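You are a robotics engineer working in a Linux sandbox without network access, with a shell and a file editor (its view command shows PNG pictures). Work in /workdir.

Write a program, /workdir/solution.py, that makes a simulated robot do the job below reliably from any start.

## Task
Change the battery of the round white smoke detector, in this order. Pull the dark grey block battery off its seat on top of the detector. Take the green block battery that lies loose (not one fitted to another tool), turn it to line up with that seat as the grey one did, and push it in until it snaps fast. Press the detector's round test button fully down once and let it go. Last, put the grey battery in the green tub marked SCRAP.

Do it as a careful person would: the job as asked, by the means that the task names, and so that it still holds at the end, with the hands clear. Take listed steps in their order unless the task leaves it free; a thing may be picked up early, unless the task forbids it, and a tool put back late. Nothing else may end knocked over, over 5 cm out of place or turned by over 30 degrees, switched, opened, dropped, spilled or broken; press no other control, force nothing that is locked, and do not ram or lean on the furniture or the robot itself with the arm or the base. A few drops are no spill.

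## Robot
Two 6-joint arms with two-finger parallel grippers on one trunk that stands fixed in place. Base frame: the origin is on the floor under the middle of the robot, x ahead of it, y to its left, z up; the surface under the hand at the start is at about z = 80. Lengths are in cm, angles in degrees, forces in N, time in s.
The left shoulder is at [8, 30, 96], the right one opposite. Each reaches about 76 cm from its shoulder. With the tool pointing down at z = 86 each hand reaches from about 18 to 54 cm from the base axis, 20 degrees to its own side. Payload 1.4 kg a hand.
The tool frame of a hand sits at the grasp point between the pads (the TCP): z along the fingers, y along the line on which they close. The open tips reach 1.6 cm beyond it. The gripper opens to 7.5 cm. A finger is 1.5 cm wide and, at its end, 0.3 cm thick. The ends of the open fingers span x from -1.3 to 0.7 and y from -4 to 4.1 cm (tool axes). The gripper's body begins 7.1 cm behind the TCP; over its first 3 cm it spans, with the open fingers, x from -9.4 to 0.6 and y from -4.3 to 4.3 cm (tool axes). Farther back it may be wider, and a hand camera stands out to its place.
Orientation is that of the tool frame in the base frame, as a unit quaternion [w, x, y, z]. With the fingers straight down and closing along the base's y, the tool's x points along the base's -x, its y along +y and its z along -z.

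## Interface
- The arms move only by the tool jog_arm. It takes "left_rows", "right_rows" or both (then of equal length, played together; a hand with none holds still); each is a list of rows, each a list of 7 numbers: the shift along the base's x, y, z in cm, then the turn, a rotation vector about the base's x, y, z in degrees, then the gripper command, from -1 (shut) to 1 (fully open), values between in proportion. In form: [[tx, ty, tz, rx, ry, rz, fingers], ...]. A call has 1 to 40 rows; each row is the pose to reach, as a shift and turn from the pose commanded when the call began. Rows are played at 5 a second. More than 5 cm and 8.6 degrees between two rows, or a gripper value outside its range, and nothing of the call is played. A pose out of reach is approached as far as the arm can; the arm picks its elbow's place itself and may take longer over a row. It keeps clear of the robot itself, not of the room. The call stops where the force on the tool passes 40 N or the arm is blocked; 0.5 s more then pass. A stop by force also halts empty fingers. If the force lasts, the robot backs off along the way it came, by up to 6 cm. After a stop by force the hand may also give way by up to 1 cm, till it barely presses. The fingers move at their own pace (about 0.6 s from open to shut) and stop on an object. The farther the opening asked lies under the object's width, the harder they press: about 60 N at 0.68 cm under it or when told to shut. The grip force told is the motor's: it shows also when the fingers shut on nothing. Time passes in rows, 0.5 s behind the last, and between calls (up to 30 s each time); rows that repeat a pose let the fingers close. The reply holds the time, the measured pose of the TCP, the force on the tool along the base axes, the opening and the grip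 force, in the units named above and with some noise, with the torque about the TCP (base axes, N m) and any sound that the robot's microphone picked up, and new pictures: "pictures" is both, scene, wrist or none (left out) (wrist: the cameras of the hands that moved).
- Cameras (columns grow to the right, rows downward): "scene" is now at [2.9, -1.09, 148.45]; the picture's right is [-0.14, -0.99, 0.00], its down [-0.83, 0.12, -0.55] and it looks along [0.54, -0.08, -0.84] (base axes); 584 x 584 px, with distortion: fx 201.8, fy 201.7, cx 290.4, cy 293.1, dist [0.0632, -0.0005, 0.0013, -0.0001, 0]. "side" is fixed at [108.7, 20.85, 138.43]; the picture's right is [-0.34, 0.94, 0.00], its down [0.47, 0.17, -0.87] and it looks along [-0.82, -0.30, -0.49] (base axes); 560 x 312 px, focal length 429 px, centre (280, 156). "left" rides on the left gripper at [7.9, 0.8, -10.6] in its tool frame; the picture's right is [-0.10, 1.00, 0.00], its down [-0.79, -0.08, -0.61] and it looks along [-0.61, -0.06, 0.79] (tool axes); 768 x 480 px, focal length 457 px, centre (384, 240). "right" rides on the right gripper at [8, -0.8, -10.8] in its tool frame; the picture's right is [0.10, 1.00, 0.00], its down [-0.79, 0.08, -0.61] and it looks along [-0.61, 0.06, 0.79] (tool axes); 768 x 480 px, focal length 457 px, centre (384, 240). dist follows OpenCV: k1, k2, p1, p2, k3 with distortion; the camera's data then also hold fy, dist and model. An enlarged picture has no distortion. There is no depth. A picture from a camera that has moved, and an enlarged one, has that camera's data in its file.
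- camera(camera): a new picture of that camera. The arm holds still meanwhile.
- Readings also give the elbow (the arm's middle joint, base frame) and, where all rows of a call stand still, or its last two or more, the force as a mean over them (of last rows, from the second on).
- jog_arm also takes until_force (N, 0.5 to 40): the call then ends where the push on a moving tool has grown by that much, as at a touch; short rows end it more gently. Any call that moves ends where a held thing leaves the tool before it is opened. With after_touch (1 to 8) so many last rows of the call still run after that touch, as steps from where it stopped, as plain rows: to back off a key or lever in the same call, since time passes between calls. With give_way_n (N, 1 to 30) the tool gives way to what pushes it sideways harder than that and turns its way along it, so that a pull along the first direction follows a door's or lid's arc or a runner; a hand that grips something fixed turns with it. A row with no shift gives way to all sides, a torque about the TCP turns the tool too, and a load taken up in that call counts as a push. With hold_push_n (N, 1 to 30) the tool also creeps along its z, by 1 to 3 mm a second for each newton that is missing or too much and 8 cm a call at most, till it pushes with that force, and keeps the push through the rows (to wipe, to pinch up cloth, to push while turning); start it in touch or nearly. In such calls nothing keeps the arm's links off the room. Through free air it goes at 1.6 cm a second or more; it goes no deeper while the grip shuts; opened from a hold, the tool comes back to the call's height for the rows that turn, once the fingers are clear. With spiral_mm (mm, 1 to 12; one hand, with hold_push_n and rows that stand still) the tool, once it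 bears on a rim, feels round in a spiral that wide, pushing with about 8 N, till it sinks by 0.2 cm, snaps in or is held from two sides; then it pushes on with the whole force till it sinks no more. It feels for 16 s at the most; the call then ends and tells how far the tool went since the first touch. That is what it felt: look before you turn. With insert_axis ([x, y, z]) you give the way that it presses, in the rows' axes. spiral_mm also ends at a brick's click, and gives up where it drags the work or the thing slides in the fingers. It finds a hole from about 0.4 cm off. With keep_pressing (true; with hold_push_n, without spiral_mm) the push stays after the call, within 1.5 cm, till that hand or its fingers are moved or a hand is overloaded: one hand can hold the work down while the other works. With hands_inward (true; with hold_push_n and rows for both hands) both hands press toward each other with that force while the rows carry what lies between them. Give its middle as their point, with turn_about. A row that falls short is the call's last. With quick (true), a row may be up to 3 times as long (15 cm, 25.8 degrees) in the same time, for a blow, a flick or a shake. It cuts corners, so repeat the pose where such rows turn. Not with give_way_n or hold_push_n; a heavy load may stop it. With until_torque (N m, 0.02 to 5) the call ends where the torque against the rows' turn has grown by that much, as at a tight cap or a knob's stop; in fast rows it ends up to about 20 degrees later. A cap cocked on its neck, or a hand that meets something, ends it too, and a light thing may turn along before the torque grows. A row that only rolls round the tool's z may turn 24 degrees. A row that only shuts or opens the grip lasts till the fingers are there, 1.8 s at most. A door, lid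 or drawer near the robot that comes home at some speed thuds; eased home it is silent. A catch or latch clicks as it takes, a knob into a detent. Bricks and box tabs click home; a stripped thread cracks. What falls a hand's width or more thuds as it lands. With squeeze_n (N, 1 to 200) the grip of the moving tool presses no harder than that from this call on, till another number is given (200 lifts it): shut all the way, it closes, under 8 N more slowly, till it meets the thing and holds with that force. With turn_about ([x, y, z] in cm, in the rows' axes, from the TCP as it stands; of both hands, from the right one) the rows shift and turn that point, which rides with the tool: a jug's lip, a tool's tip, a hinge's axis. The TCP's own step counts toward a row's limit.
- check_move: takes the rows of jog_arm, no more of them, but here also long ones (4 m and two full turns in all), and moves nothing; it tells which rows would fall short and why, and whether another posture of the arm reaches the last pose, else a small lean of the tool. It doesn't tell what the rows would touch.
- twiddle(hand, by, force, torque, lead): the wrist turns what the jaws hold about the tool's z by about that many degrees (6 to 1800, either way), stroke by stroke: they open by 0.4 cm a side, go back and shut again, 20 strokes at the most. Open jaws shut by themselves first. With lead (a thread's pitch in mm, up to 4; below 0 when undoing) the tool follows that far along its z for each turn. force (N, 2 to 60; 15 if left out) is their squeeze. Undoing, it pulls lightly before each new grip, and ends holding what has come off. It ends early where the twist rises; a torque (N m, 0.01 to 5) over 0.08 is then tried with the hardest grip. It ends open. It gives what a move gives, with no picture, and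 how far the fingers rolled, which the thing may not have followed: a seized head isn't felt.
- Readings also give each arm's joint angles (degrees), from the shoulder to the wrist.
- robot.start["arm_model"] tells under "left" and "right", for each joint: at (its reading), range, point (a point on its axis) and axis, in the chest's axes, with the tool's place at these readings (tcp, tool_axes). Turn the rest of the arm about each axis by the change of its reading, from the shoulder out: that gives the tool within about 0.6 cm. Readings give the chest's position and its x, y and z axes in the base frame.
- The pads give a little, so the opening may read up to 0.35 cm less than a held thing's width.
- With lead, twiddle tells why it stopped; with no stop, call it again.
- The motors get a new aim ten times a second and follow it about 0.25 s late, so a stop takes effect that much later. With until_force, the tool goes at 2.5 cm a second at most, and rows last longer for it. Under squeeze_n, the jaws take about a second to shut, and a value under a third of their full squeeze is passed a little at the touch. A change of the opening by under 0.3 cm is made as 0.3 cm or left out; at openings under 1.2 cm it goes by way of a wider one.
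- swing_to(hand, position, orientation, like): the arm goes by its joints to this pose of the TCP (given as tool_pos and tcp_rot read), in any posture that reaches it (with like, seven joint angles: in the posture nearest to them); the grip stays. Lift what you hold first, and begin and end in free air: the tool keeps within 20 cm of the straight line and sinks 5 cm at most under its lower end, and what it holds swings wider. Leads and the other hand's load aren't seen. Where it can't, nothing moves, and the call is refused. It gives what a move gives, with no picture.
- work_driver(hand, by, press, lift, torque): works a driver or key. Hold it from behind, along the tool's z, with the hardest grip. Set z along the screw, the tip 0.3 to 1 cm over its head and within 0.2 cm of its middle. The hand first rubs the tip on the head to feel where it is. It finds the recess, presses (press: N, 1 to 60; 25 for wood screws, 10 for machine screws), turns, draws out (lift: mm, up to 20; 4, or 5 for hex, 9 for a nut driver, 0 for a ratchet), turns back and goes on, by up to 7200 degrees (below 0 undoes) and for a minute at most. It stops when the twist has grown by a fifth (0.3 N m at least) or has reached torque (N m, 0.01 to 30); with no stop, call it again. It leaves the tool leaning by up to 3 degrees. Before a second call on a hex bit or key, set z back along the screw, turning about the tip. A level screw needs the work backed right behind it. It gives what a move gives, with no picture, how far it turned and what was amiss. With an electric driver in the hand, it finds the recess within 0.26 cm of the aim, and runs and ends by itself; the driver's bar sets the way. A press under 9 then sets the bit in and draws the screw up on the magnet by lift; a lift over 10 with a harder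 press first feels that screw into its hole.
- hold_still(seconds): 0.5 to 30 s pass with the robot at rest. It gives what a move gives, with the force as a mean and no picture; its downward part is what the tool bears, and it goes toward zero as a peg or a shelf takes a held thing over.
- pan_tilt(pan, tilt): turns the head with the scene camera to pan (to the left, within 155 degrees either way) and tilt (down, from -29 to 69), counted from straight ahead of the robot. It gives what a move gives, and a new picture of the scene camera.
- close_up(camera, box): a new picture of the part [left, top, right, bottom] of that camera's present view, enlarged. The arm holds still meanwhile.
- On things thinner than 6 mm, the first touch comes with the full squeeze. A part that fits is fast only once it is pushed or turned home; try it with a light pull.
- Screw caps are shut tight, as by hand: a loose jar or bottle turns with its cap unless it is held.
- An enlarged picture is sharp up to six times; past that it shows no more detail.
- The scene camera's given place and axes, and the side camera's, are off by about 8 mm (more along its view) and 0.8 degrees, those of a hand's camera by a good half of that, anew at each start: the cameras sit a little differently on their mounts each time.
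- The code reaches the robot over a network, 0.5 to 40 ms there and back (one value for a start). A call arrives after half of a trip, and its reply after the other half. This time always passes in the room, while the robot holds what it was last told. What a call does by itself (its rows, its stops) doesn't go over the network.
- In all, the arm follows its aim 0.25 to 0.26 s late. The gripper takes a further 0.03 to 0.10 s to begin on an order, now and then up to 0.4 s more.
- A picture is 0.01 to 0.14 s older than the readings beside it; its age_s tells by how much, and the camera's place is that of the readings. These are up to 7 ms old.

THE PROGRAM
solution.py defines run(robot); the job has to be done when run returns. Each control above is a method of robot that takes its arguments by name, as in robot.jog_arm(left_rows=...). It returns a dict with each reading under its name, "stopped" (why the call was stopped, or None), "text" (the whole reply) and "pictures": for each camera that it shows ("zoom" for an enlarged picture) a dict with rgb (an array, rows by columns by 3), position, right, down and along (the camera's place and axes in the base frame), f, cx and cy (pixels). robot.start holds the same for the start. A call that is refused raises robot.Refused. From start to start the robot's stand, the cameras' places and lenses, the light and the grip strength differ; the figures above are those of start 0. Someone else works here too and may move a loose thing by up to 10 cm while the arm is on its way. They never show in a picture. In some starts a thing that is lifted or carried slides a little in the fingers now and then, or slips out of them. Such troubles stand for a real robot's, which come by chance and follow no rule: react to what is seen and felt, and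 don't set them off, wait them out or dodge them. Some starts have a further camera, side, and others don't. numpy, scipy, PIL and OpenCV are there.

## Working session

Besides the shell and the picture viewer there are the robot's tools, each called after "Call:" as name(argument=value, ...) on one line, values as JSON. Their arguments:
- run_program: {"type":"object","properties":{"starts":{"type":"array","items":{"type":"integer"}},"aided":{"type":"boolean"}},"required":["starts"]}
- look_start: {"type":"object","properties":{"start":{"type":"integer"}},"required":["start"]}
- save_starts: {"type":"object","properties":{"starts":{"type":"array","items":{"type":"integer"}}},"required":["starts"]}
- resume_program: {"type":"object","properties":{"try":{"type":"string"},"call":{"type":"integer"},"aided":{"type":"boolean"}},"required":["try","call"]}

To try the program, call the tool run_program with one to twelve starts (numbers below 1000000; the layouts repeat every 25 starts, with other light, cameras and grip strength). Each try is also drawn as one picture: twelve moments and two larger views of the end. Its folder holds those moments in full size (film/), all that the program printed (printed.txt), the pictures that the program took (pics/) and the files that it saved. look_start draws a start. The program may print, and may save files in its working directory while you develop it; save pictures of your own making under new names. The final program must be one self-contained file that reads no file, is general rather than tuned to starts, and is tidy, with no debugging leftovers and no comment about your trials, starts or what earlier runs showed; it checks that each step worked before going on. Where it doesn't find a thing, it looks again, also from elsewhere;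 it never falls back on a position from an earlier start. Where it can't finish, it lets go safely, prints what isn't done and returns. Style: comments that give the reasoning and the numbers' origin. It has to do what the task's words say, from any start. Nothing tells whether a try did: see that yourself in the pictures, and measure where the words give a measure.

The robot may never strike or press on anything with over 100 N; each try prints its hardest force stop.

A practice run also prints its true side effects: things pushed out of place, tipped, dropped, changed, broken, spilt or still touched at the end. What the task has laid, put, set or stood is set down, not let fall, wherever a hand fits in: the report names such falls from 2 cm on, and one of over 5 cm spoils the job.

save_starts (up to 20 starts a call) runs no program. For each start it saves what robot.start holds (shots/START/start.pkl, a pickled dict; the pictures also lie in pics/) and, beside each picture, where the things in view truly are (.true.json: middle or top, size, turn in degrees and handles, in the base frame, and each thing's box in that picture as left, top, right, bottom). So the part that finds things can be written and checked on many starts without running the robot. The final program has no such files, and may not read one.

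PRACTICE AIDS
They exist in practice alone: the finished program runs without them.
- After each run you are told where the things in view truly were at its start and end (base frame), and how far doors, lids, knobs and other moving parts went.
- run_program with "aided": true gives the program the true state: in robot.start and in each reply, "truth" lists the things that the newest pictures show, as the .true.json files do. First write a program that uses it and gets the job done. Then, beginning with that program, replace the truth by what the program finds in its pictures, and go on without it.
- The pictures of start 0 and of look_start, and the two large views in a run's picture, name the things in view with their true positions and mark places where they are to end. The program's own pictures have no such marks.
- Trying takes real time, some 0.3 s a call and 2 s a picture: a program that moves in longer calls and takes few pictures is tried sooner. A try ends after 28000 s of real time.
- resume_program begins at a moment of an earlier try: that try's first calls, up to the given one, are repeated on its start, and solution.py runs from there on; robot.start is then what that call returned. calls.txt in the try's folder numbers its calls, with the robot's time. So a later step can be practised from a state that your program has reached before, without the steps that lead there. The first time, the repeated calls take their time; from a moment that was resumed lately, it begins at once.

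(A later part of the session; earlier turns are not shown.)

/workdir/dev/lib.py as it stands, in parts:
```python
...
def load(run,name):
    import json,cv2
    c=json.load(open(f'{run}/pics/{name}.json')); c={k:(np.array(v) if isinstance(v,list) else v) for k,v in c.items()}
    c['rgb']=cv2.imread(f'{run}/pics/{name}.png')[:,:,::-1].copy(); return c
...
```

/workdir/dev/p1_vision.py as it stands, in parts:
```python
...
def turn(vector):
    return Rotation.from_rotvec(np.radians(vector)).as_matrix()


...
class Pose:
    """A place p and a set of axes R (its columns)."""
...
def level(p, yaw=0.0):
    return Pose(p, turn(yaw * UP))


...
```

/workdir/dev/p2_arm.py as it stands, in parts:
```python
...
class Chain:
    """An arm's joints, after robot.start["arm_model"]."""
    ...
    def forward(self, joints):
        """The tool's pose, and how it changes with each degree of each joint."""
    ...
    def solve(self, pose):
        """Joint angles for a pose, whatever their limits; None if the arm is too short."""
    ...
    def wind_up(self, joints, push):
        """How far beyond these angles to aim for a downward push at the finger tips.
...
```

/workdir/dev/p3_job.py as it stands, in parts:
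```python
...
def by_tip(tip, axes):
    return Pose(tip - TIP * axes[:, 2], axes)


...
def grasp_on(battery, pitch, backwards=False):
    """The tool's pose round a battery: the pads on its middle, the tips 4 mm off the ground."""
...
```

```bash
cd /workdir/dev; cat p3_job.py
```

```text
# ----------------------------------------------------------------------------------------- job

PIN_FORCE = 18.0      # on the detector while the battery is pulled; that comes off at about 9 N
SNAP_FORCE = 20.0     # the battery snaps in at 12 to 15 N
BUTTON_FORCE = 10.0
NARROW = 4.0          # opening round a battery: 7 mm of play, and clear of the button beside it
SETBACKS = 12
GOOD = 0.5            # share of an outline that counts as found; clutter reaches about 0.3
ROUGH = (1, 1, 1, 2.5, 2.5, 3)           # how far a pose may be off at a hand's first look
NEAR = (0.3, 0.3, 0.3, 1.5, 1.5, 2)      # ... and at a further look from nearly the same place
HALF_TURN = Pose(R=turn(180 * UP))
ON_SIDE = Pose(R=turn(90 * AHEAD))


def pitched(pitch):
    """Fingers down, their tips swung ahead by this angle."""
    return turn(-pitch * LEFT) @ DOWN


def by_tip(tip, axes):
    return Pose(tip - TIP * axes[:, 2], axes)


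def half_height(battery):
    return np.abs(battery.R[2]) @ BATTERY


def laid_flat(battery):
    """The same box with its axes relabelled so that z points up."""
    return max((battery @ Pose(R=turn(roll * AHEAD)) for roll in (0, 90, 180, 270)),
               key=lambda pose: pose.R[2, 2])


def levelled(battery):
    flat = laid_flat(battery)
    return level(battery.p, heading(flat.R)) @ flat.inverse() @ battery


def grasp_on(battery, pitch, backwards=False):
    """The tool's pose round a battery: the pads on its middle, the tips 4 mm off the ground."""
    flat = laid_flat(battery)
    if backwards:
        flat = flat @ HALF_TURN
    lowest_corner = 0.6 * abs(np.sin(np.radians(pitch)))
    tip = (0.01 * pitch, 0, 0.4 + lowest_corner - (BATTERY[2] if is_flat(battery) else BATTERY[1]))
    return flat @ by_tip(np.array(tip), pitched(pitch))


def is_flat(battery):
    return abs(battery.R[2, 2]) > abs(battery.R[2, 1])


def tone(view, channel, battery):
    """A channel's value on a battery, away from its edges and the print along its middle."""
    return np.median(view.sample(channel, view.project(battery.points(corners(0.55 * BATTERY)))[None]))


def has_colour(view, thing, battery):
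    """The green battery reads 0.4 to 0.8 in greenness, the grey one about 0, copper under -0.2."""
    green = -tone(view, "green", battery)
    return green > 0.25 if thing is NEW else -0.12 < green < 0.15


def roomiest(options, margin):
    """The first option that leaves the joints 5 degrees to spare, else the roomiest."""
    margins = []
    for option in options:
        margins.append(margin(option))
        if margins[-1] >= 5:
            break
    if max(margins) < -1:
        raise Setback("no posture of the arm reaches there")
    return options[int(np.argmax(margins))]


class Job:
    def __init__(self, robot):
        self.link = Link(robot)
        self.left, self.right = Arm(self.link, "left"), Arm(self.link, "right")
        self.where = {}                        # the newest pose of each thing
        self.head = None                       # the head camera's whole view, for choosing boxes
        self.front = None                      # the bench surely reaches this far toward the robot
        self.fitted = self.pressed = False

    def seat(self):
        return self.where[DETECTOR] @ SEAT

    def on_seat(self, thing):
        return np.linalg.norm(self.where[thing].p - self.seat().p) < 0.8

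    def in_tub(self, point):
        return bool(np.all(np.abs(self.where[SCRAP].local(point)[:2]) < TUB[:2]))

    # Looking with the head camera

    def head_view(self, points):
        reply = self.link.call("close_up", camera="scene", box=self.head.box_around(points))
        return View.of(reply["pictures"]["zoom"])

    def stances(self, thing):
        """The ways in which a thing may rest, as poses over the origin of the ground."""
        if thing is DETECTOR:                  # its slots repeat every 15 degrees
            return [level((0, 0, 0), yaw) for yaw in range(-6, 7, 3)]
        if thing is SCRAP:
            return [level(TUB * UP, yaw) for yaw in range(-90, 90, 6)]
        return [level(height * UP, yaw) @ side for yaw in range(-90, 90, 10)
                for height, side in ((BATTERY[2], Pose()), (BATTERY[1], ON_SIDE))]

    def grounded(self, view, thing, pose):
        """Slide a pose along the line of sight till it rests on the detector or the bench."""
        rest = level((0, 0, 0), heading(pose.R))
        if thing in (OLD, NEW):
            rest = rest if is_flat(pose) else rest @ ON_SIDE
            height = half_height(rest)
            on_top = view.at_height(pose.p, BENCH + TOP + height)
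            if apart(on_top, self.where[DETECTOR].p) < RADIUS - 0.7:
                return rest.shifted(on_top)
        else:
            height = TUB[2] if thing is SCRAP else 0.0
        return rest.shifted(view.at_height(pose.p, BENCH + height))

    def fit_from_above(self, view, thing, point):
        """The best fit of a thing near a point, in whichever way it may rest."""
        def fits(guesses, radius):
            guesses = [self.grounded(view, thing, guess) for guess in guesses]
            reduced = view.reduced(point, 1.5 * thing.detail)
            return [refine(reduced, thing, self.grounded(view, thing, pose), (1, 1, 0.3, 1, 1, 5))
                    for pose in search(view, thing, guesses, radius)[:4]]

        fit = best(fits([Pose(point, stance.R) for stance in self.stances(thing)], 2.5))
        if thing is DETECTOR:
            fit = best(fits([fit.pose + np.r_[0, 0, 0, yaw * UP] for yaw in range(0, 360, 15)], 0.3))
        return fit._replace(pose=self.grounded(view, thing, fit.pose))

    def stands_out(self, view, thing, pose):
        """Whether a battery has its colour, and differs from most of what lies around it."""
        if thing not in (OLD, NEW):
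            return True
        outside = corners(BATTERY + [1.0, 1.0, 0.0])
        outside = np.r_[outside, outside * [0, 1, 1], outside * [1, 0, 1]]
        around = view.sample(thing.channel, view.project(pose.points(outside))[None])
        contrast = np.percentile(around, 30) - tone(view, thing.channel, pose)
        if self.in_tub(pose.p):                # its floor is dark and green
            return thing is OLD and has_colour(view, thing, pose)
        return has_colour(view, thing, pose) and contrast > 0.2

    def find(self, thing, wide):
        """Seek a thing all over the reachable bench, and check the likeliest places closely."""
        places = [(x, y, BENCH) for x in (38, 49, 60) for y in range(-44, 45, 11)]
        guesses = [stance.shifted(place) for place in places for stance in self.stances(thing)]
        likely = [self.where[thing].p] if thing in self.where else []
        if thing is OLD:
            likely.append(self.seat().p)
        tried = []
        for point in self.candidates(likely, wide, thing, guesses):
            if any(apart(point, other) < 2 for other in tried):
                continue
            tried.append(point)
            view = self.head_view(point + corners(np.array([11.0, 15.0, 1.0])))
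            fit = self.fit_from_above(view, thing, point)
            if fit.share > 0.6 and self.stands_out(view, thing, fit.pose):
                self.where[thing] = fit.pose
                return True
            if len(tried) > 5:
                break
        return False

    def candidates(self, likely, wide, thing, guesses):
        yield from likely
        for pose in search(wide, thing, guesses, 7):
            pose = self.grounded(wide, thing, pose)
            if self.stands_out(wide, thing, pose):
                yield pose.p

    def survey(self, *things):
        """Take the hands out of the way and find these things anew."""
        for arm in (self.left, self.right):
            self.retire(arm)
        missing = list(things)
        # Turning the head carries its camera a little to the side, too.
        for pan, tilt, aside in ((0, 55, 0), (25, 50, 8), (-25, 60, -5)):
            if aside:
                for arm in (self.left, self.right):
                    self.retire(arm, aside)
            if self.head is None or aside:
                reply = self.link.call("pan_tilt", pan=pan, tilt=tilt)
                self.head = View.of(reply["pictures"]["scene"])
            wide = self.head_view(corners(np.array([16.0, 42.0, 1.0])) + (48, 0, BENCH))
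            while missing and self.find(missing[0], wide):
                missing.pop(0)
            if not missing:
                return
        self.head = None
        raise Setback(f"{missing[0].name} is not to be seen")

    # Looking with a hand's camera

    def see_detector(self, arm, view):
        """Find the detector; as it stands level, that also shows how the hand truly leans."""
        known = self.where[DETECTOR]
        arm.hide_hand(view)
        for thing in (OLD, NEW):
            if thing is not arm.held and apart(self.where[thing].p, known.p) < RADIUS:
                view.hide(self.where[thing].points(corners(BATTERY + 0.2)))
        fit = locate(view, DETECTOR, known, ROUGH, 3.5)
        if fit.share < GOOD:
            raise Setback("the detector is not where it was")
        seen = fit.pose
        if arm.aligned:                        # from then on it may have been nudged
            known = level((*seen.p[:2], BENCH), heading(seen.R))
        arm.align(seen, known)
        self.where[DETECTOR] = known

    def see_battery(self, arm, thing, spread, radius):
        view = arm.look()
        fit = locate(view, thing, self.where[thing], spread, radius)
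        if fit.share < GOOD or not has_colour(view, thing, fit.pose):
            raise Setback(f"{thing.name} is not where it was")
        # Glare on its top can cost a battery its far edge, and so a few degrees of tilt.
        lying = levelled(fit.pose)
        self.where[thing] = lying if np.linalg.norm((lying - fit.pose)[3:]) < 6 else fit.pose

    # Moves

    def travel(self, arm, pose, height=BENCH + 11):
        """Up, across and down; the usual height keeps the finger tips 2 cm over the tub."""
        now = arm.pose()
        if now.p[2] < height - 1.5:
            arm.via(now.raised(height - now.p[2]))
        if pose.p[2] < height - 1.5:
            arm.via(pose.raised(height - pose.p[2]), 4)
        arm.go(pose, 3)

    def retire(self, arm, aside=0):
        """Park a hand high and outside, where it hides nothing of the bench from the head."""
        side = 1 if arm is self.left else -1
        park = level((33, side * (40 + aside), BENCH + 20), 10 * side) @ Pose(R=pitched(10))
        if np.linalg.norm(park.p - arm.pose().p) > 3:
            self.travel(arm, park)

    def first_look(self, arm):
        """See the detector from behind and above, where its slots, lamp and button all show."""
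        spot = self.where[DETECTOR].p + (-5, 2 if arm is self.left else -4, TOP + 6)
        yaws = (0, -15, -30) if arm is self.left else (10, 25, 40)
        poses = [level(spot, yaw) @ Pose(R=pitched(pitch)) for yaw in yaws for pitch in (25, 35)]
        arm.opening = OPEN
        self.travel(arm, roomiest(poses, arm.margin))
        self.see_detector(arm, arm.look())

    def pick(self, arm, thing, pitch, backwards, high=True):
        """Close the fingers on a battery, looking at it again at each step of the way down."""
        def grasp():
            return grasp_on(self.where[thing], pitch, backwards)

        if high:
            arm.opening = OPEN
            self.travel(arm, grasp().raised(4.5))
            self.see_battery(arm, thing, (1, 1, 1, 2.5, 2.5, 5), 3.5)
        arm.opening = NARROW
        arm.settle(grasp().raised(2.2), 0.2, 1.5)
        self.see_battery(arm, thing, NEAR, 1.5)
        arm.settle(grasp(), 0.12)
        arm.grasp = arm.pose().inverse() @ self.where[thing]
        arm.fingers(0.0)
        due = 2 * (BATTERY[1] if is_flat(self.where[thing]) else BATTERY[2])
        if not due - 0.45 < arm.width() < due + 0.2:           # the pads give up to 0.35 cm
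            raise Setback(f"the fingers did not close properly on {thing.name}")
        arm.held = thing

    def holding_at(self, arm, battery):
        """The tool's pose that has the held battery at this one."""
        return battery @ arm.grasp.inverse()

    def release(self, arm):
        """Open the fingers where they are, and lift them clear."""
        resting = arm.pose()
        self.where[arm.held], arm.held = resting @ arm.grasp, None
        arm.command(arm.reading().raised(-0.2))        # or the hand would drop as it lets go
        arm.fingers(NARROW)
        arm.via(resting.raised(3), 1.0)

    def set_down(self, arm, battery, doubt=0.0):
        arm.touch_down(self.holding_at(arm, battery), doubt)
        self.release(arm)

    def carry(self, arm, battery, clear):
        """Bring the held battery over a pose, its underside just above the height given."""
        now = arm.pose() @ arm.grasp
        height = clear + half_height(now) + 1.0
        if now.p[2] < height - 0.3:
            arm.via(arm.pose().raised(height - now.p[2]), 1.5)
        arm.go(self.holding_at(arm, battery.raised(height - battery.p[2])))

    # Step 1: the old battery comes off

    def pin_detector(self):
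        """Press the shut right fingers on the detector's top, clear of button and battery.

        They lean by 45 degrees to come in from the right, under and beside the left hand.
        """
        arm = self.right
        self.first_look(arm)
        pins = [by_tip(np.array([-3.3, -0.5, TOP + 0.2]),
                       turn(45 * turn(azimuth * UP) @ -LEFT) @ turn(yaw * UP) @ DOWN)
                for azimuth, yaw in ((72, -5), (60, -5), (85, 5), (50, -15))]
        pin = roomiest(pins, lambda pin: arm.margin(self.where[DETECTOR] @ pin, PIN_FORCE))
        arm.opening = 0.0
        arm.go((self.where[DETECTOR] @ pin).raised(5))
        arm.go((self.where[DETECTOR] @ pin).raised(2), 1.5)
        self.see_detector(arm, arm.look())
        arm.touch_down(self.where[DETECTOR] @ pin)
        anchor = arm.reading()
        arm.push(anchor, PIN_FORCE)
        return anchor

    def pull_old(self):
        arm = self.left
        pitch, backwards = roomiest(
            [(pitch, backwards) for pitch in (25, 30, 35, 40, 15) for backwards in (False, True)],
            lambda way: arm.margin(grasp_on(self.seat(), *way), lift=3))
        pinned = self.pin_detector()
        self.first_look(arm)
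        self.where[OLD] = self.seat()
        self.pick(arm, OLD, pitch, backwards, high=False)
        anchor, start = arm.reading(), arm.pose()
        self.link.sounds.clear()
        for pull in np.arange(4, 17, 2):       # by small steps, as the hand leaps when it gives
            arm.push(anchor, -pull)
            if self.link.heard("pop") or arm.pose().p[2] > start.p[2] + 2:
                break
        else:
            raise Setback("the grey battery does not come off")
        arm.go(start.raised(2.2))
        self.right.push(pinned, 0)
        self.right.go(self.right.pose().shifted((-1, -3, 4)))
        self.retire(self.right)

    def parking_place(self, arm):
        """A free place on the bench for the held battery that both hands reach."""
        detector, held = self.where[DETECTOR].p, arm.pose() @ arm.grasp
        flat = laid_flat(held)
        level_held = flat.inverse() @ held
        height = BENCH + half_height(level_held)
        options = []
        for x, y in np.ndindex(17, 25):
            point = np.array([detector[0] + x - 12, detector[1] + y - 16, height])
            to_tub = np.linalg.norm(np.maximum(np.abs(self.where[SCRAP].local(point)) - TUB, 0))
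            if (apart(point, detector) > RADIUS + 4.5 and to_tub > 6.5 and point[0] > self.front
                    and (self.fitted or apart(point, self.where[NEW].p) > 9)):
                cost = apart(point, held.p) + 0.5 * max(self.front + 4 - point[0], 0) + 0.5 * (y - 16)
                options += [(cost + 0.05 * abs(yaw), level(point, heading(flat.R) + yaw) @ level_held)
                            for yaw in (0, -15, -30, -45, 20)]
        if not options:
            raise Setback("there is no free place for the grey battery")
        options = [pose for _, pose in sorted(options, key=lambda option: option[0])]
        return roomiest(options, lambda pose: min(
            arm.margin(self.holding_at(arm, pose), lift=5),
            max(self.right.margin(grasp_on(pose, 18, backwards), lift=5) for backwards in (False, True))))

    def move_old_aside(self):
        arm = self.left
        if not arm.held:
            if not arm.aligned:
                self.first_look(arm)
            way = roomiest([(pitch, backwards) for pitch in (20, 30, 40, 10, 50)
                            for backwards in (False, True)],
                           lambda way: arm.margin(grasp_on(self.where[OLD], *way), lift=5))
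            self.pick(arm, OLD, *way)
        place = self.parking_place(arm)
        self.carry(arm, place, BENCH + BUTTON[2])
        self.set_down(arm, place)

    def take_off_old(self):
        if self.on_seat(OLD):
            self.pull_old()
        if self.left.held or apart(self.where[OLD].p, self.where[DETECTOR].p) < RADIUS + 3:
            self.move_old_aside()

    # Step 2: the new battery goes on

    def miss(self, arm):
        """How the held battery lies against the seat, from close-ups of both."""
        held = arm.pose() @ arm.grasp          # it may have slid in the fingers
        fit = locate(arm.look(held.points(corners(BATTERY + 0.9))), NEW, held,
                     (0.4, 0.3, 0.4, 2, 6, 2), 1.2)
        if fit.share < GOOD:
            raise Setback("the green battery cannot be made out in the fingers")
        arm.grasp = arm.pose().inverse() @ fit.pose
        body = corners(np.array([RADIUS, RADIUS, TOP / 2])) + TOP / 2 * UP
        self.see_detector(arm, arm.look(self.where[DETECTOR].points(body)))
        return arm.pose() @ arm.grasp - self.seat()

    def fit_new(self):
        arm = self.left
        if self.fitted:
            return
        if not arm.aligned:
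            self.first_look(arm)
        if self.where[NEW].R[:, 0] @ self.seat().R[:, 0] < 0:  # its outline is the same both ways
            self.where[NEW] = self.where[NEW] @ HALF_TURN
        way = roomiest([(pitch, backwards) for pitch in (25, 30, 35, 20, 40, 45)
                        for backwards in (False, True)],
                       lambda way: min(arm.margin(grasp_on(self.where[NEW], *way), lift=5),
                                       arm.margin(grasp_on(self.seat(), *way), SNAP_FORCE, 2)))
        self.pick(arm, NEW, *way)
        self.carry(arm, self.seat(), BENCH + TOP + 0.4)
        self.miss(arm)
        for attempt in range(8):
            arm.settle(self.holding_at(arm, self.seat().raised(0.6)), 0.1, 0.5)
            miss = self.miss(arm)
            if attempt and miss[2] < 0.1:      # the detector has come up with the battery
                break
            arm.settle(self.holding_at(arm, self.seat().raised(0.45)), 0.07, 0.5)
            arm.go(self.holding_at(arm, self.seat().raised(0.1)), 0.3)
            miss = self.miss(arm)
            if np.linalg.norm(miss[:2]) > 0.15 or np.linalg.norm(miss[3:]) > 2:
                continue
            anchor = arm.reading()
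            self.link.sounds.clear()
            arm.push(anchor, SNAP_FORCE + attempt)
            arm.push(anchor, 1)
            if self.link.heard("snap"):
                break
        else:
            raise Setback("the green battery does not snap fast")
        self.fitted = True
        self.release(arm)

    # Step 3: the test button

    def press_button(self):
        arm = self.left
        if self.pressed:
            return

        def over_button(axes):
            # The lower edge of the leaning tips goes on the button's middle.
            return Pose(self.where[DETECTOR].points(BUTTON) - axes @ FINGER[3], axes)

        axes = roomiest([self.where[DETECTOR].R @ turn(yaw * UP) @ pitched(pitch)
                         for yaw in (0, -20, 20, -40) for pitch in (25, 32, 40)],
                        lambda axes: arm.margin(over_button(axes), BUTTON_FORCE))
        arm.opening = 0.0
        self.travel(arm, over_button(axes).shifted((-3, 0, 3)), BENCH + 8)
        self.see_detector(arm, arm.look())
        arm.settle(over_button(axes).raised(1.5), 0.2)
        arm.settle(over_button(axes).raised(0.4), 0.1)
        arm.go(over_button(axes), 0.5)
        anchor = arm.reading()
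        self.pressed = True
        arm.push(anchor, BUTTON_FORCE)
        arm.go(over_button(axes).raised(4), 1.5)

    # Step 4: the old battery goes in the tub

    def see_tub(self, arm):
        view = arm.look()
        arm.hide_hand(view)
        fit = locate(view, SCRAP, self.where[SCRAP], (1.5, 1.5, 0.3, 0.3, 0.3, 3), 4)
        if fit.share < GOOD:
            raise Setback("the tub is not where it was")
        self.where[SCRAP] = level(fit.pose.p, heading(fit.pose.R))
        return view

    def free_floor(self, view, arm, battery):
        """How to shift a battery from the tub's middle to where the floor has most room."""
        cell, inside = 0.2, TUB[:2] - 0.7
        x, y = np.meshgrid(*(np.arange(-half, half, cell) for half in inside), indexing="ij")
        # The scrap is about 1.5 cm thick, so its outline is traced at half that height.
        grid = np.dstack([x, y, np.full_like(x, TUB_FLOOR + 0.8 - TUB[2])])
        pixels = view.project(self.where[SCRAP].points(grid))
        free = view.shows(pixels.reshape(-1, 2)).reshape(x.shape) & (view.sample("green", pixels) < 0)
        footprint = np.round(2 * (BATTERY[1::-1] + (0.6, 0.3)) / cell).astype(int) | 1
        room = cv2.blur(free.astype(np.float32), tuple(footprint), borderType=cv2.BORDER_CONSTANT)
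        # The fingers widen and slant upward; at the rim's height they keep 1 cm from the walls.
        tool = battery @ arm.grasp.inverse()
        fingers = np.concatenate([finger_points(FINGER_AT_RIM, side, NARROW) for side in (-1, 1)])
        body = np.r_[tool.points(fingers), battery.points(corners(BATTERY))][:, :2]
        shifts = np.dstack([x, y])
        room[np.any(np.abs(shifts[:, :, None] + body) > inside - 0.6, (2, 3))] = -1
        index = np.unravel_index(np.argmax(room - 0.005 * np.hypot(x, y)), room.shape)
        return np.r_[shifts[index], 0]

    def scrap_old(self):
        arm = self.right
        if self.in_tub(self.where[OLD].p):
            return
        self.retire(self.left)
        if not arm.aligned:
            self.first_look(arm)
        pitch, backwards = roomiest(
            [(pitch, backwards) for pitch in (22, 15, 28, 35) for backwards in (False, True)],
            lambda way: arm.margin(grasp_on(self.where[OLD], *way), lift=5))
        self.pick(arm, OLD, pitch, backwards)
        # In the tub's axes: on the middle of its floor, pointing away from the robot.
        lying = (laid_flat(self.where[OLD]) @ (HALF_TURN if backwards else Pose())).inverse()
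        lying = lying @ self.where[OLD]
        lying = lying.raised(TUB_FLOOR - TUB[2] + half_height(lying))
        self.carry(arm, self.where[SCRAP] @ lying.shifted(AHEAD), BENCH + 2 * TUB[2] + 0.7)
        view = self.see_tub(arm)
        place = self.where[SCRAP] @ lying.shifted(self.free_floor(view, arm, lying))
        over = self.holding_at(arm, place.raised(8.5))
        arm.settle(over, 0.3, 2)
        self.set_down(arm, place, doubt=1.5)
        arm.go(over.shifted((-2, 0, 1.5)))
        self.see_tub(arm)
        if not self.in_tub(self.where[OLD].p):
            raise Setback("the grey battery is not in the tub")

    # The whole

    def let_go(self):
        """Take any push off, and put a held battery back where it came from."""
        for arm in (self.left, self.right):
            arm.command(arm.reading())
        for arm in (self.left, self.right):
            if arm.held:
                source = self.where[arm.held]
                if apart(source.p, (arm.pose() @ arm.grasp).p) > 1.5:
                    self.carry(arm, source, BENCH + BUTTON[2])
                self.set_down(arm, source)
            elif arm.opening == 0 and arm.width() > 1:
                arm.fingers(max(NARROW, min(arm.width() + 1, OPEN)))

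    def look_around(self):
        self.survey(DETECTOR, SCRAP, OLD, NEW)
        if self.front is None:
            # Things are not stood at the very edge of a bench.
            self.front = min(self.where[DETECTOR].p[0] - RADIUS, self.where[SCRAP].p[0] - TUB[0]) - 3

    def work(self):
        steps = [("pull off the grey battery", self.take_off_old),
                 ("snap in the green battery", self.fit_new),
                 ("press the test button", self.press_button),
                 ("put the grey battery in the tub", self.scrap_old)]
        surveyed, setbacks = False, 0
        while steps and setbacks < SETBACKS:
            try:
                if not surveyed:
                    self.let_go()
                    self.look_around()
                    surveyed = True
                steps[0][1]()
                print("done:", steps.pop(0)[0])
            except Setback as setback:
                print("setback:", setback)
                surveyed, setbacks = False, setbacks + 1
        for arm in (self.left, self.right):
            self.retire(arm)
        for name, _ in steps:
            print("NOT DONE:", name)


def run(robot):
    Job(robot).work()
```

```bash
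cd /workdir; ls runs | tail -12; cat runs/021_start0/log.txt | cut -c1-230 | head -40; echo; cat runs/021_start2/log.txt | cut -c1-230
```

```text
016_start6
017_start1
017_start23
017_start6
018_start1
018_start6
019_start1
020_start1
021_start0
021_start2
021_start3
021_start5
[0 t0]   mount left 0.99 [-0.87 -0.48  0.96] [ 0.6 -0.4  1.3]
[0 t0]   mount right 0.99 [-0.1  -0.09 -0.43] [ 0.3 -1.1  0.2]
[0 t0] let_go []
[2 t2] survey ['the smoke detector', 'the scrap tub', 'the grey battery', 'the green battery']
[9 t10]   above smoke detector 0.89 [48.37  9.72 80.  ] [ 0.   0.  -0.1] | true [50.0, 10.0, 81.5] y0.0 t0 o001
[10 t10]   above scrap tub 0.75 [ 50.76 -18.63  83.5 ] [0. 0. 0.] | true [52.0, -18.0, 83.5] y-90.0 t0 o002
[11 t10]   above grey battery 1.00 [48.47 11.76 83.85] [ 0.   0.  -0.2] | true [50.0, 12.0, 83.9] y0.0 t0 o003
[12 t10]   above green battery 1.00 [48.31 22.73 80.85] [0.  0.  0.7] | true [50.0, 23.0, 80.8] y0.0 t0 o004
[12 t10] pull_old []
[12 t10] pin_detector []
[15 t17]   mount right 0.99 [-0.1  -0.09 -0.43] [ 0.3 -1.1  0.2]
[15 t17]   locate smoke detector 0.86/0.88 [50.03 11.29 80.81] [ 1.4 -1.5  0.6] d [ 1.7  1.6  0.8  1.4 -1.5  0.7] | true [50.0, 10.0, 81.5] y0.0 t0 o005
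[15 t17]     align right [-1.5  -1.28 -0.5 ] [-1.4  1.5 -0.7]
[18 t21]   locate smoke detector 0.81/0.85 [48.43  9.56 80.26] [ 0.2 -0.9  0. ] d [ 0.1 -0.2  0.3  0.2 -0.9  0.1] | true [50.0, 10.0, 81.5] y0.0 t0 o006
[18 t21]     align right [-1.39 -1.26 -0.69] [-1.6  2.5 -0.7]
[21 t25]    settle r [0.15] [44.77  8.   84.91] err [-0.02 -0.   -0.1  -0.14  0.05 -0.01] F [4.4, 3.4, -1.9] w 0.0
[25 t29]    touch_down r [] [45.07  8.19 84.37] err [ 0.28  0.19  0.06  0.84 -1.07  0.14] F [-4.8, -2.8, 3.9] w 0.0
[26 t33] STOPPED stopped in row 15 (right hand): the arm was blocked; the commanded pose is now the measured one
[26 t33] >> setback: the right arm stopped: stopped in row 15 (right hand): the arm was blocked; the commanded pose is now the measured one
[26 t33] let_go []
[28 t35] survey ['the smoke detector', 'the scrap tub', 'the grey battery', 'the green battery']
[32 t41]   above smoke detector 0.87 [48.34  9.68 80.  ] [0. 0. 0.] | true [50.0, 10.0, 81.5] y0.0 t0 o007
[33 t41]   above scrap tub 0.72 [ 50.76 -18.64  83.5 ] [0.  0.  0.1] | true [52.0, -18.0, 83.5] y-90.0 t0 o008
[34 t41]   above grey battery 1.00 [48.42 11.73 83.85] [ 0.   0.  -0.1] | true [50.0, 12.0, 83.9] y0.0 t0 o009
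[35 t41]   above green battery 1.00 [48.31 22.72 80.85] [0.  0.  0.1] | true [50.0, 23.0, 80.8] y0.0 t0 o010
[35 t41] pull_old []
[35 t41] pin_detector []
[38 t46]   mount right 0.99 [-0.1  -0.09 -0.43] [ 0.3 -1.1  0.2]
[38 t46]   locate smoke detector 0.87/0.91 [48.22  9.85 79.78] [0.  0.9 0.3] d [-0.1  0.2 -0.2  0.   0.9  0.2] | true [50.0, 10.0, 81.5] y0.0 t0 o011
[38 t46]     align right [-1.52 -1.26 -0.55] [-1.7  1.6 -0.7]
[41 t50]   locate smoke detector 0.87/0.69 [48.25  9.63 80.16] [-0.1 -0.7  0.4] d [ 0.  -0.2  0.2 -0.1 -0.7  0.1] | true [50.0, 10.0, 81.5] y0.0 t0 o012
[41 t50]     align right [-1.45 -1.26 -0.66] [-1.6  2.3 -0.7]
[47 t57]    settle r [0.15] [44.46  7.78 84.58] err [-0.16 -0.27 -0.43 -0.99  0.54 -0.3 ] F [0.3, -0.1, -1.4] w 0.0
[50 t60]    touch_down r [] [44.58  8.08 84.36] err [-0.04  0.03  0.05  0.23  0.05  0.11] F [-4.1, -1.8, 4.8] w 0.0
[51 t64] STOPPED stopped in row 15 (right hand): the arm was blocked; the commanded pose is now the measured one
[51 t64] >> setback: the right arm stopped: stopped in row 15 (right hand): the arm was blocked; the commanded pose is now the measured one
[51 t64] let_go []
[53 t66] survey ['the smoke detector', 'the scrap tub', 'the grey battery', 'the green battery']
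[57 t71]   above smoke detector 0.88 [48.44  9.93 80.  ] [ 0.  0. -1.] | true [50.1, 10.2, 81.5] y-1.0 t0 o013
[58 t71]   above scrap tub 0.72 [ 50.76 -18.64  83.5 ] [0.  0.  0.1] | true [52.0, -18.0, 83.5] y-90.0 t0 o014

[0 t0]   mount left 0.92 [ 0.68  0.06 -0.36] [ 0.   1.  -0.1]
[0 t0]   mount right 0.97 [ 0.06  0.21 -0.17] [-0.6 -0.  -0.5]
[0 t0] let_go []
[2 t2] survey ['the smoke detector', 'the scrap tub', 'the grey battery', 'the green battery']
[9 t9]   above smoke detector 0.88 [43.47  5.46 80.  ] [ 0.   0.  -0.9] | true [45.0, 5.0, 81.5] y0.0 t0 o001
[10 t9]   above scrap tub 0.60 [ 45.14 -22.6   83.5 ] [ 0.   0.  -1.7] | true [47.0, -23.0, 83.5] y-90.0 t0 o002
[11 t9]   above scrap tub 0.27 [ 46.93 -22.57  83.5 ] [0.  0.  1.9] | true [47.0, -23.0, 83.5] y-90.0 t0 o003
[12 t9]   above scrap tub 0.38 [ 31.38 -18.68  83.5 ] [ 0.   0.  -1.7] | true [47.0, -23.0, 83.5] y-90.0 t0 o004
[13 t9]   above scrap tub 0.33 [ 50.32 -20.42  83.5 ] [ -0.   -0.  -90.7] | true [47.0, -23.0, 83.5] y-90.0 t0 o005
[14 t9]   above scrap tub 0.62 [ 45.13 -22.6   83.5 ] [ 0.   0.  -1.9] | true [47.0, -23.0, 83.5] y-90.0 t0 o006
[15 t9]   above grey battery 0.92 [43.56  7.47 83.85] [ 0.   0.  -0.4] | true [45.0, 7.0, 83.9] y0.0 t0 o007
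[16 t9]   above green battery 1.00 [43.69 18.49 80.85] [ 0.   0.  -0.5] | true [45.0, 18.0, 80.8] y0.0 t0 o008
[16 t9] pull_old []
[16 t9] pin_detector []
[19 t17]   mount right 0.97 [ 0.06  0.21 -0.17] [-0.6 -0.  -0.5]
[19 t17]   locate smoke detector 0.90/0.84 [45.71  4.74 80.15] [-1.8 -1.5 -1.4] d [ 2.2 -0.7  0.2 -1.8 -1.5 -0.6] | true [45.0, 5.0, 81.5] y0.0 t0 o009
[19 t17]     align right [-1.98  0.38 -0.08] [1.8 1.5 0.6]
[22 t21]   locate smoke detector 0.79/0.89 [43.42  5.75 79.45] [-0.1  1.7 -1.5] d [-0.   0.3 -0.5 -0.   1.7 -0.6] | true [45.0, 5.0, 81.5] y0.0 t0 o010
[22 t21]     align right [-2.19  0.38  0.36] [ 1.8 -0.2  0.6]
[25 t25]    settle r [0.15] [39.66  4.32 84.87] err [-0.08  0.03 -0.14 -0.13  0.06  0.09] F [2.2, 2.6, -0.6] w 0.0
[29 t28]    touch_down r [] [40.09  4.62 84.36] err [ 0.35  0.33  0.05  1.39 -1.    0.08] F [-0.8, -0.2, 4.0] w 0.0
[30 t32]    push r [18.0] [39.81  4.4  83.86] err [-0.28 -0.22 -0.5  -0.91  0.64 -0.24] F [-0.8, 0.2, 16.6] w 0.0
[33 t35]   mount left 0.92 [ 0.68  0.06 -0.36] [ 0.   1.  -0.1]
[33 t35]   locate smoke detector 0.85/0.85 [45.4   5.26 79.92] [ 1.  -0.4 -1.6] d [ 2.  -0.5 -0.1  1.  -0.4 -0.2] | true [45.1, 5.1, 81.5] y0.0 t0 o011
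[33 t35]     align left [-1.93  0.63  0.08] [-1.   0.4  0.2]
[33 t35] pick ['left', 'the grey battery', 25, False]
[34 t37]    settle l [0.2, 1.5] [43.04  7.75 87.2 ] err [-0.01 -0.01 -0.18  0.2   0.09  0.37] F [-4.3, 2.6, 0.6] w 3.99
[35 t37]   locate grey battery 0.92/1.00 [43.54  7.91 83.87] [-0.3  1.1 -1.4] d [ 0.1  0.2 -0.1 -0.3  1.1  0.1] | true [45.1, 7.1, 83.9] y0.0 t0 o012
[37 t40]    settle l [0.12] [43.15  7.94 85.  ] err [ 0.02  0.02 -0.1  -0.07 -0.16 -0.09] F [-2.8, 1.7, 0.7] w 3.99
[38 t41]    fingers l [0.0] [43.15  7.89 85.01] err  F [-2.7, 0.5, 2.2] w 2.52
[39 t43]    push l [np.int64(-4)] [43.15  7.81 85.08] err [ 0.   -0.08  0.07 -0.11 -0.11 -0.03] F [-0.3, -0.8, -2.9] w 2.52
[40 t44]    push l [np.int64(-6)] [43.2   7.85 85.09] err [ 0.05 -0.04  0.08 -0.   -0.11 -0.  ] F [-5.1, 4.0, -6.2] w 2.52
[41 t45] heard: pop
[41 t45]    push l [np.int64(-8)] [44.62  7.02 87.03] err [ 1.47 -0.87  2.02 -2.19 -3.97  0.07] F [0.0, -0.4, -2.4] w 2.52
[43 t49]    push r [0] [40.09  4.63 84.44] err [ 0.    0.01  0.08  0.48 -0.3   0.06] F [-2.5, -1.8, 0.0] w 0.0
[46 t55] move_old_aside []
[46 t55] carry ['left', '[44.42 -4.25 80.85] [-0.   0.  -1.5]', np.float64(83.9)]
[49 t60]    settle l [0.15] [43.99 -4.15 82.53] err [-0.04  0.07 -0.15  0.11  0.25  0.1 ] F [-3.1, 3.3, -0.3] w 2.52
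[52 t63]    touch_down l [0.0] [44.12 -4.42 82.18] err [ 0.09 -0.2   0.2  -0.45 -0.58 -0.02] F [-0.3, 1.2, 4.8] w 2.52
[52 t63] release ['left']
[54 t66]    fingers l [4.0] [44.17 -4.39 82.24] err  F [0.3, 0.2, 0.3] w 4.02
[55 t67] >> done: pull off the grey battery
[55 t67] fit_new []
[55 t67] pick ['left', 'the green battery', 25, False]
[59 t72]   mount left 0.92 [ 0.68  0.06 -0.36] [ 0.   1.  -0.1]
[59 t72]   locate green battery 1.00/0.84 [43.49 18.64 80.49] [-0.1  0.7 -0.9] d [-0.2  0.1 -0.4 -0.1  0.7 -0.4] | true [45.0, 18.0, 80.8] y0.0 t0 o013
[60 t73]    settle l [0.2, 1.5] [43.02 18.59 83.77] err [-0.06 -0.06 -0.14 -0.13 -0.04  0.17] F [0.0, -1.1, 2.0] w 3.99
[61 t73]   locate green battery 1.00/1.00 [43.44 18.76 80.56] [ 0.  -0.5 -0.8] d [-0.   0.1  0.1  0.  -0.5  0.1] | true [45.0, 18.0, 80.8] y0.0 t0 o014
[63 t76]    settle l [0.12] [43.05 18.7  81.64] err [ 0.02 -0.07 -0.15 -0.08  0.09 -0.13] F [0.9, -2.0, -0.7] w 3.99
[64 t77]    fingers l [0.0] [43.06 18.7  81.63] err  F [2.7, -0.9, -0.3] w 2.49
[64 t77] carry ['left', '[43.47  7.75 83.95] [ 0.   0.  -1.5]', 83.4]
[67 t80]   locate green battery 0.80/1.00 [43.3   7.7  85.23] [ 0.  -0.2 -1.7] d [-0.1 -0.   0.1  0.2 -0.2  0.1] | true [44.9, 7.1, 85.2] y-1.0 t0 o015
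[68 t80]   locate smoke detector 0.89/0.59 [43.3   5.7  80.03] [-0.   0.  -1.3] d [-0.1 -0.1  0.  -0.   0.   0.2] | true [45.1, 5.1, 81.5] y0.0 t0 o016
[68 t80]     align left [-1.93  0.62  0.05] [-1.   0.3  0.2]
[68 t80]   MISS [-0.05  0.01  1.25  0.05 -0.28 -0.41]
[72 t85]    settle l [0.1, 0.5] [42.94  7.68 85.49] err [-0.08  0.01 -0.01  0.05  0.31  0.17] F [1.1, -0.5, -0.5] w 2.49
[73 t85]   locate green battery 0.80/1.00 [43.28  7.72 84.51] [ 0.2  0.  -1. ] d [ 0.   0.  -0.   0.1 -0.3  0.1] | true [44.9, 7.0, 84.5] y0.0 t1 o017
[74 t85]   locate smoke detector 0.89/0.59 [43.33  5.78 80.02] [ 0.  -0.  -1.3] d [ 0.   0.1  0.   0.  -0.  -0. ] | true [45.1, 5.1, 81.5] y0.0 t0 o018
[74 t85]     align left [-1.93  0.63  0.03] [-1.   0.4  0.2]
[74 t85]   MISS [-0.09 -0.06  0.54  0.11  0.03  0.27]
[77 t89]    settle l [0.07, 0.5] [42.97  7.72 85.38] err [-0.06 -0.03  0.   -0.04  0.14 -0.12] F [-3.7, 2.3, -1.3] w 2.49
[79 t90]   locate green battery 0.83/1.00 [43.31  7.8  84.12] [ 0.   0.1 -1.5] d [-0.  -0.  -0.  -0.1  0.3 -0.2] | true [44.9, 7.1, 84.2] y-1.0 t1 o019
[80 t90]   locate smoke detector 0.89/0.59 [43.23  5.77 79.96] [-0.   0.  -0.3] d [-0.1 -0.  -0.  -0.   0.   1. ] | true [44.9, 5.1, 81.5] y1.0 t0 o020
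[80 t90]     align left [-1.93  0.62  0.07] [-1.   0.3  0.2]
[80 t90]   MISS [ 0.06  0.03  0.22  0.07  0.09 -1.18]
[81 t94] heard: snap
[81 t94]    push l [20.0] [42.58  7.87 84.61] err [-0.39  0.1  -0.53  0.37  0.94 -0.03] F [-0.5, -0.9, 18.4] w 2.49
[82 t96]    push l [1] [42.93  7.82 84.93] err [-0.04  0.05 -0.21  0.11 -0.11  0.02] F [-2.9, 1.6, -1.6] w 2.49
[82 t96] release ['left']
[84 t98]    fingers l [4.0] [42.92  7.78 84.93] err  F [0.1, 0.4, 0.4] w 3.99
[85 t100] >> done: snap in the green battery
[85 t100] press_button []
[87 t101]   locate smoke detector 0.84/0.61 [43.35  5.82 80.12] [ 0.  -0.2 -0.5] d [ 0.1  0.1  0.1  0.  -0.2 -0.3] | true [44.9, 5.1, 81.5] y0.0 t0 o021
[87 t101]     align left [-1.91  0.63 -0.04] [-1.1  0.5  0.2]
[90 t105]    settle l [0.2] [42.99  3.63 86.82] err [-0.15  0.01 -0.23  0.04  0.55 -0.25] F [1.4, -1.4, -1.4] w 0.0
[92 t107]    settle l [0.1] [43.1   3.58 85.78] err [-0.04 -0.04 -0.17 -0.1   0.1  -0.15] F [0.8, -0.5, 2.0] w 0.0
[94 t110] heard: click
[94 t110]    push l [10.0] [42.87  3.63 85.09] err [-0.19  0.02 -0.44  0.14  0.61 -0.08] F [-0.3, 0.8, 7.9] w 0.0
[95 t112] >> done: press the test button
[95 t112] scrap_old []
[97 t116] pick ['right', 'the grey battery', 22, False]
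[100 t120]   mount right 0.97 [ 0.06  0.21 -0.17] [-0.6 -0.  -0.5]
[100 t120]   locate grey battery 1.00/1.00 [44.55 -4.47 81.19] [-0.6 -2.  -1.4] d [ 0.  -0.   0.1 -0.2 -1.4  0.1] | true [46.3, -5.0, 80.8] y0.0 t0 o022
[101 t121]    settle r [0.2, 1.5] [44.03 -4.49 84.29] err [-0.15 -0.03 -0.33 -0.28  0.34  0.15] F [-0.7, 0.3, 1.1] w 3.99
[102 t121]   locate grey battery 1.00/1.00 [44.57 -4.53 81.2 ] [-0.1 -1.1 -1.3] d [ 0.  -0.1  0.  -0.1 -1.1  0. ] | true [46.3, -5.0, 80.8] y0.0 t0 o023
[103 t123]    settle r [0.12] [44.2  -4.59 82.4 ] err [ 0.   -0.07 -0.03 -0.13  0.12 -0.09] F [-0.3, 1.8, 2.0] w 3.99
[104 t124]    fingers r [0.0] [44.18 -4.58 82.27] err  F [0.8, 1.7, 2.8] w 2.49
[104 t124] carry ['right', '[ 46.13 -22.63  81.15] [-0.   0.  -1.9]', np.float64(87.7)]
[107 t129]   locate scrap tub 1.00/0.36 [ 45.06 -22.86  83.85] [-0.  -0.1 -1.5] d [-0.1 -0.3  0.3 -0.  -0.1  0.4] | true [47.0, -23.0, 83.5] y-90.0 t0 o024
[108 t130]    settle r [0.3, 2] [ 47.61 -23.16  91.12] err [-0.18  0.14 -0.08  0.27 -0.22 -0.07] F [-5.5, -0.5, -1.2] w 2.49
[110 t133]    settle r [0.15] [ 47.66 -23.29  84.7 ] err [-0.13  0.01 -0.2   0.    0.34  0.12] F [0.2, -0.9, -0.3] w 2.49
[118 t140]    touch_down r [1.5] [ 47.93 -23.28  82.41] err [ 0.14  0.02 -0.29  0.04 -0.22 -0.11] F [1.6, 0.0, 5.7] w 2.49
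[118 t140] release ['right']
[120 t142]    fingers r [4.0] [ 47.94 -23.27  82.46] err  F [0.3, 0.3, 0.9] w 3.99
[123 t145]   locate scrap tub 1.00/0.40 [ 44.92 -22.77  83.8 ] [-0.1  0.   0.2] d [-0.1  0.1 -0.  -0.1  0.   1.7] | true [47.0, -23.0, 83.5] y-90.0 t0 o025
[123 t145] >> done: put the grey battery in the tub
[124 t148] END real 425 {'jog_arm': 358, 'njog_arm': 97, 'pan_tilt': 4, 'npan_tilt': 1, 'close_up': 34, 'nclose_up': 15, 'camera': 19, 'ncamera': 11}
```

```bash
cd /workdir; cat dev/ed.py dev/dbg.py dev/mont.py; nproc; free -g; ls runs/021_start2 | head -60 | tr '\n' ' '; cat runs/021_start2/printed.txt
```

```text
def sub(fn,*pairs):
    s=open('/workdir/dev/'+fn).read()
    for a,b in zip(pairs[::2],pairs[1::2]):
        if isinstance(a,tuple):
            i=s.index(a[0]); j=s.index(a[1],i); s=s[:i]+b+s[j:]
        else:
            assert s.count(a)==1,(s.count(a),a); s=s.replace(a,b)
    open('/workdir/dev/'+fn,'w').write(s)
import cv2, numpy as np, json
def overlay(S,view,items,scale=1):
    im=cv2.resize(view.rgb[:,:,::-1].astype(np.uint8),None,fx=scale,fy=scale,interpolation=cv2.INTER_CUBIC)
    m=cv2.resize(view.free,im.shape[1::-1])==0; im[m]=(im[m]*0.6+[60,0,0]).astype(np.uint8)
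    for thing,pose in items:
        P,uv,n,dark=view.outline(thing,pose); ok=view.shows(uv)
        if not ok.any(): continue
        d,g=S.nearest_edges(view,thing.channel,uv[ok],n[ok],dark[ok],3)
        for u,h in zip(uv[ok],(abs(d)<1.5)&(g>S.FAINT)): cv2.circle(im,tuple(int(x) for x in np.round((u+0.5)*scale-0.5)),1,(0,255,0) if h else (0,0,255),-1)
    return im
import sys,cv2,numpy as np
# usage: mont.py out cols width files...
out,cols,w=sys.argv[1],int(sys.argv[2]),int(sys.argv[3])
ims=[]
for f in sys.argv[4:]:
    im=cv2.imread(f); im=cv2.resize(im,(w,int(im.shape[0]*w/im.shape[1])),interpolation=cv2.INTER_AREA)
    cv2.putText(im,'/'.join(f.split('/')[-3::2])[:-4],(3,12),0,0.4,(0,255,255),1); ims.append(im)
rows=[]
for i in range(0,len(ims),cols):
    r=ims[i:i+cols]; h=max(x.shape[0] for x in r)
    r=[np.pad(x,((0,h-x.shape[0]),(0,0),(0,0))) for x in r]+[np.zeros((h,w,3),np.uint8)]*(cols-len(r))
    rows.append(np.hstack(r))
cv2.imwrite(out,np.vstack(rows))
2
               total        used        free      shared  buff/cache   available
Mem:               3           0           3           0           0           3
Swap:              0           0           0
calls.txt film film.png log.txt o001.jpg o002.jpg o003.jpg o004.jpg o005.jpg o006.jpg o007.jpg o008.jpg o009.jpg o010.jpg o011.jpg o012.jpg o013.jpg o014.jpg o015.jpg o016.jpg o017.jpg o018.jpg o019.jpg o020.jpg o021.jpg o022.jpg o023.jpg o024.jpg o025.jpg pics printed.txt solution.py done: pull off the grey battery
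done: snap in the green battery
done: press the test button
done: put the grey battery in the tub
```

```bash
cd /workdir; sed -n 25,27p runs/021_start0/calls.txt | cut -c1-600; echo; grep -n "STOP" runs/021_start3/log.txt | cut -c1-200; head -c 1500 runs/021_start3/calls.txt; python3 - <<'E'
import sys; sys.path.insert(0,'dev')
import pickle, numpy as np, sol as S
np.set_printoptions(precision=2,suppress=True,linewidth=200)
st=pickle.load(open('shots/0/start.pkl','rb'))
chest=S.Pose(st['chest position'],np.transpose(st['chest axes']))
for name in ('right','left'):
    ch=S.Chain(st['arm_model'][name],chest)
    print(name,ch.range.T)
    for det in ((50,10),(50,0),(45,5),(50,5)):
        D=S.level((*det,80))
        if name=='right':
            P=D@S.by_tip(np.array([-3.3,-0.5,3.2]),S.turn(45*S.turn(72*S.UP)@-S.LEFT)@S.turn(-5*S.UP)@S.DOWN)
            Fs=(13,18)
        else:
            P=S.grasp_on(D@S.SEAT,25); Fs=(20,27)
        q=ch.solve(P)
        for F in Fs:
            w=ch.wind_up(q,F); d=ch.forward(q+w)[0]-ch.forward(q)[0]
            print(det,F,'q',q.round(0),'w',w.round(1),'d',d.round(1),np.linalg.norm(d[:3]).round(1))
E
```

```text
25 29.1 s jog_arm
26 33.2 s jog_arm
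27 34.1 s jog_arm

18:[26 t32] STOPPED stopped in row 14 (right hand): the arm was blocked; the commanded pose is now the measured one
35:[49 t60] STOPPED stopped in row 14 (right hand): the arm was blocked; the commanded pose is now the measured one
52:[74 t89] STOPPED stopped in row 14 (right hand): the arm was blocked; the commanded pose is now the measured one
1 1.2 s jog_arm
2 2.1 s jog_arm
3 3.3 s jog_arm
4 5.2 s jog_arm
5 6.3 s jog_arm
6 8.2 s jog_arm
7 9.2 s pan_tilt
8 9.3 s close_up
9 10.0 s close_up
10 11.4 s close_up
11 11.5 s close_up
12 12.6 s close_up
13 15.8 s jog_arm
14 16.9 s jog_arm
15 16.9 s camera
16 19.9 s jog_arm
17 21.0 s jog_arm
18 21.0 s camera
19 22.8 s jog_arm
20 23.9 s jog_arm
21 24.8 s jog_arm
22 25.7 s jog_arm
23 27.0 s jog_arm
24 27.8 s jog_arm
25 28.5 s jog_arm
26 32.3 s jog_arm
27 33.2 s jog_arm
28 34.1 s jog_arm
29 35.4 s jog_arm
30 39.4 s jog_arm
31 39.4 s close_up
32 39.4 s close_up
33 39.9 s close_up
34 40.0 s close_up
35 40.2 s close_up
36 43.5 s jog_arm
37 44.4 s jog_arm
38 44.4 s camera
39 47.3 s jog_arm
40 48.5 s jog_arm
41 48.5 s camera
42 50.0 s jog_arm
43 50.9 s jog_arm
44 52.0 s jog_arm
45 53.0 s jog_arm
46 54.7 s jog_arm
47 55.4 s jog_arm
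48 56.1 s jog_arm
49 59.9 s jog_arm
50 60.8 s jog_arm
51 61.7 s jog_arm
52 63.1 s jog_arm
53 67.0 s jog_arm
54 67.0 s close_up
55 67.0 s close_up
56 67.6 s close_up
57 67.7 s close_up
58 67.9 s close_up
59 71.2 s jog_arm
60 72.3 s jog_arm
61 72.3 s camera
62 75.2 s jog_arm
63 76.3 s jog_arm
64 76.4 s camera
65 77.9 s jog_arm
66 78.8 s jog_arm
67 79.8 s jog_arm
68 80.7 s jog_arm
69 81.6 s jog_arm
70 82.5 s jog_arm
71 83.6 s jog_arm
72 84.3 s jog_arm
73 85.1 s jog_arm
74 88.9 s jog_arm
75 90.2 s jog_arm
76 94.1 s jog_arm
right [[-148.  -88.   10.  -88.    2. -118.]
 [ 173.  118.  175.   88.  178.  118.]]
(50, 10) 13 q [33. 48. 82. 13. 64. 47.] w [ 0.   5.   3.2  8.4  6.5 -2.3] d [ -3.9  -4.5  -8.2 -14.1   9.5  -1.4] 10.1
(50, 10) 18 q [33. 48. 82. 13. 64. 47.] w [ 0.   6.9  4.4 11.6  9.  -3.1] d [ -5.7  -6.5 -10.8 -19.7  13.1  -1.4] 13.9
(50, 0) 13 q [22. 40. 96. 12. 57. 37.] w [ 0.   4.4  2.8  6.4  7.6 -2.3] d [ -3.5  -3.4  -6.6 -11.8   8.6  -1.5] 8.2
(50, 0) 18 q [22. 40. 96. 12. 57. 37.] w [ 0.   6.   3.9  8.8 10.5 -3.1] d [ -5.2  -5.   -8.8 -16.4  11.9  -1.6] 11.3
(45, 5) 13 q [ 31.  35. 105.   3.  62.  45.] w [ 0.   4.3  2.9  8.1  6.7 -2.3] d [ -3.7  -4.2  -6.8 -13.2   8.8  -1.5] 8.8
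(45, 5) 18 q [ 31.  35. 105.   3.  62.  45.] w [ 0.   6.   4.  11.2  9.2 -3.1] d [ -5.4  -6.1  -8.9 -18.5  12.1  -1.5] 12.1
(50, 5) 13 q [28. 43. 90. 11. 60. 42.] w [ 0.   4.7  3.   7.5  7.  -2.3] d [ -3.7  -4.   -7.3 -12.9   9.2  -1.5] 9.1
(50, 5) 18 q [28. 43. 90. 11. 60. 42.] w [ 0.   6.5  4.1 10.4  9.7 -3.1] d [ -5.5  -5.7  -9.7 -18.   12.6  -1.6] 12.6
left [[-148.  -88.   10.  -88.    2. -118.]
 [ 173.  118.  175.   88.  178.  118.]]
(50, 10) 20 q [ 24.  36.  87.  34. 100.  22.] w [ 0.   6.6  4.3  7.2 -1.6  0. ] d [-6.9  2.5 -6.9  5.9 17.1 -0.4] 10.1
(50, 10) 27 q [ 24.  36.  87.  34. 100.  22.] w [ 0.   8.8  5.8  9.7 -2.1  0. ] d [-9.5  3.5 -8.7  8.  23.1 -0.4] 13.3
(50, 0) 20 q [ 35.  49.  65.  45. 104.  32.] w [ 0.   7.2  4.4  6.5 -2.2  0. ] d [-6.2  3.5 -8.   8.5 16.2 -0.5] 10.7
(50, 0) 27 q [ 35.  49.  65.  45. 104.  32.] w [ 0.   9.7  5.9  8.8 -3.   0. ] d [ -8.6   4.8 -10.2  11.4  21.8  -0.5] 14.2
(45, 5) 20 q [ 33.  33.  93.  33. 103.  30.] w [ 0.   6.2  4.2  6.7 -2.1  0. ] d [-6.2  3.2 -6.3  7.5 15.5 -0.5] 9.4
(45, 5) 27 q [ 33.  33.  93.  33. 103.  30.] w [ 0.   8.4  5.7  9.  -2.9  0. ] d [-8.5  4.5 -8.  10.1 20.9 -0.5] 12.5
(50, 5) 20 q [ 30.  42.  78.  39. 102.  27.] w [ 0.   6.9  4.3  6.9 -1.9  0. ] d [-6.5  3.1 -7.4  7.3 16.7 -0.4] 10.3
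(50, 5) 27 q [ 30.  42.  78.  39. 102.  27.] w [ 0.   9.3  5.9  9.3 -2.6  0. ] d [-9.1  4.3 -9.3  9.8 22.5 -0.5] 13.7
```

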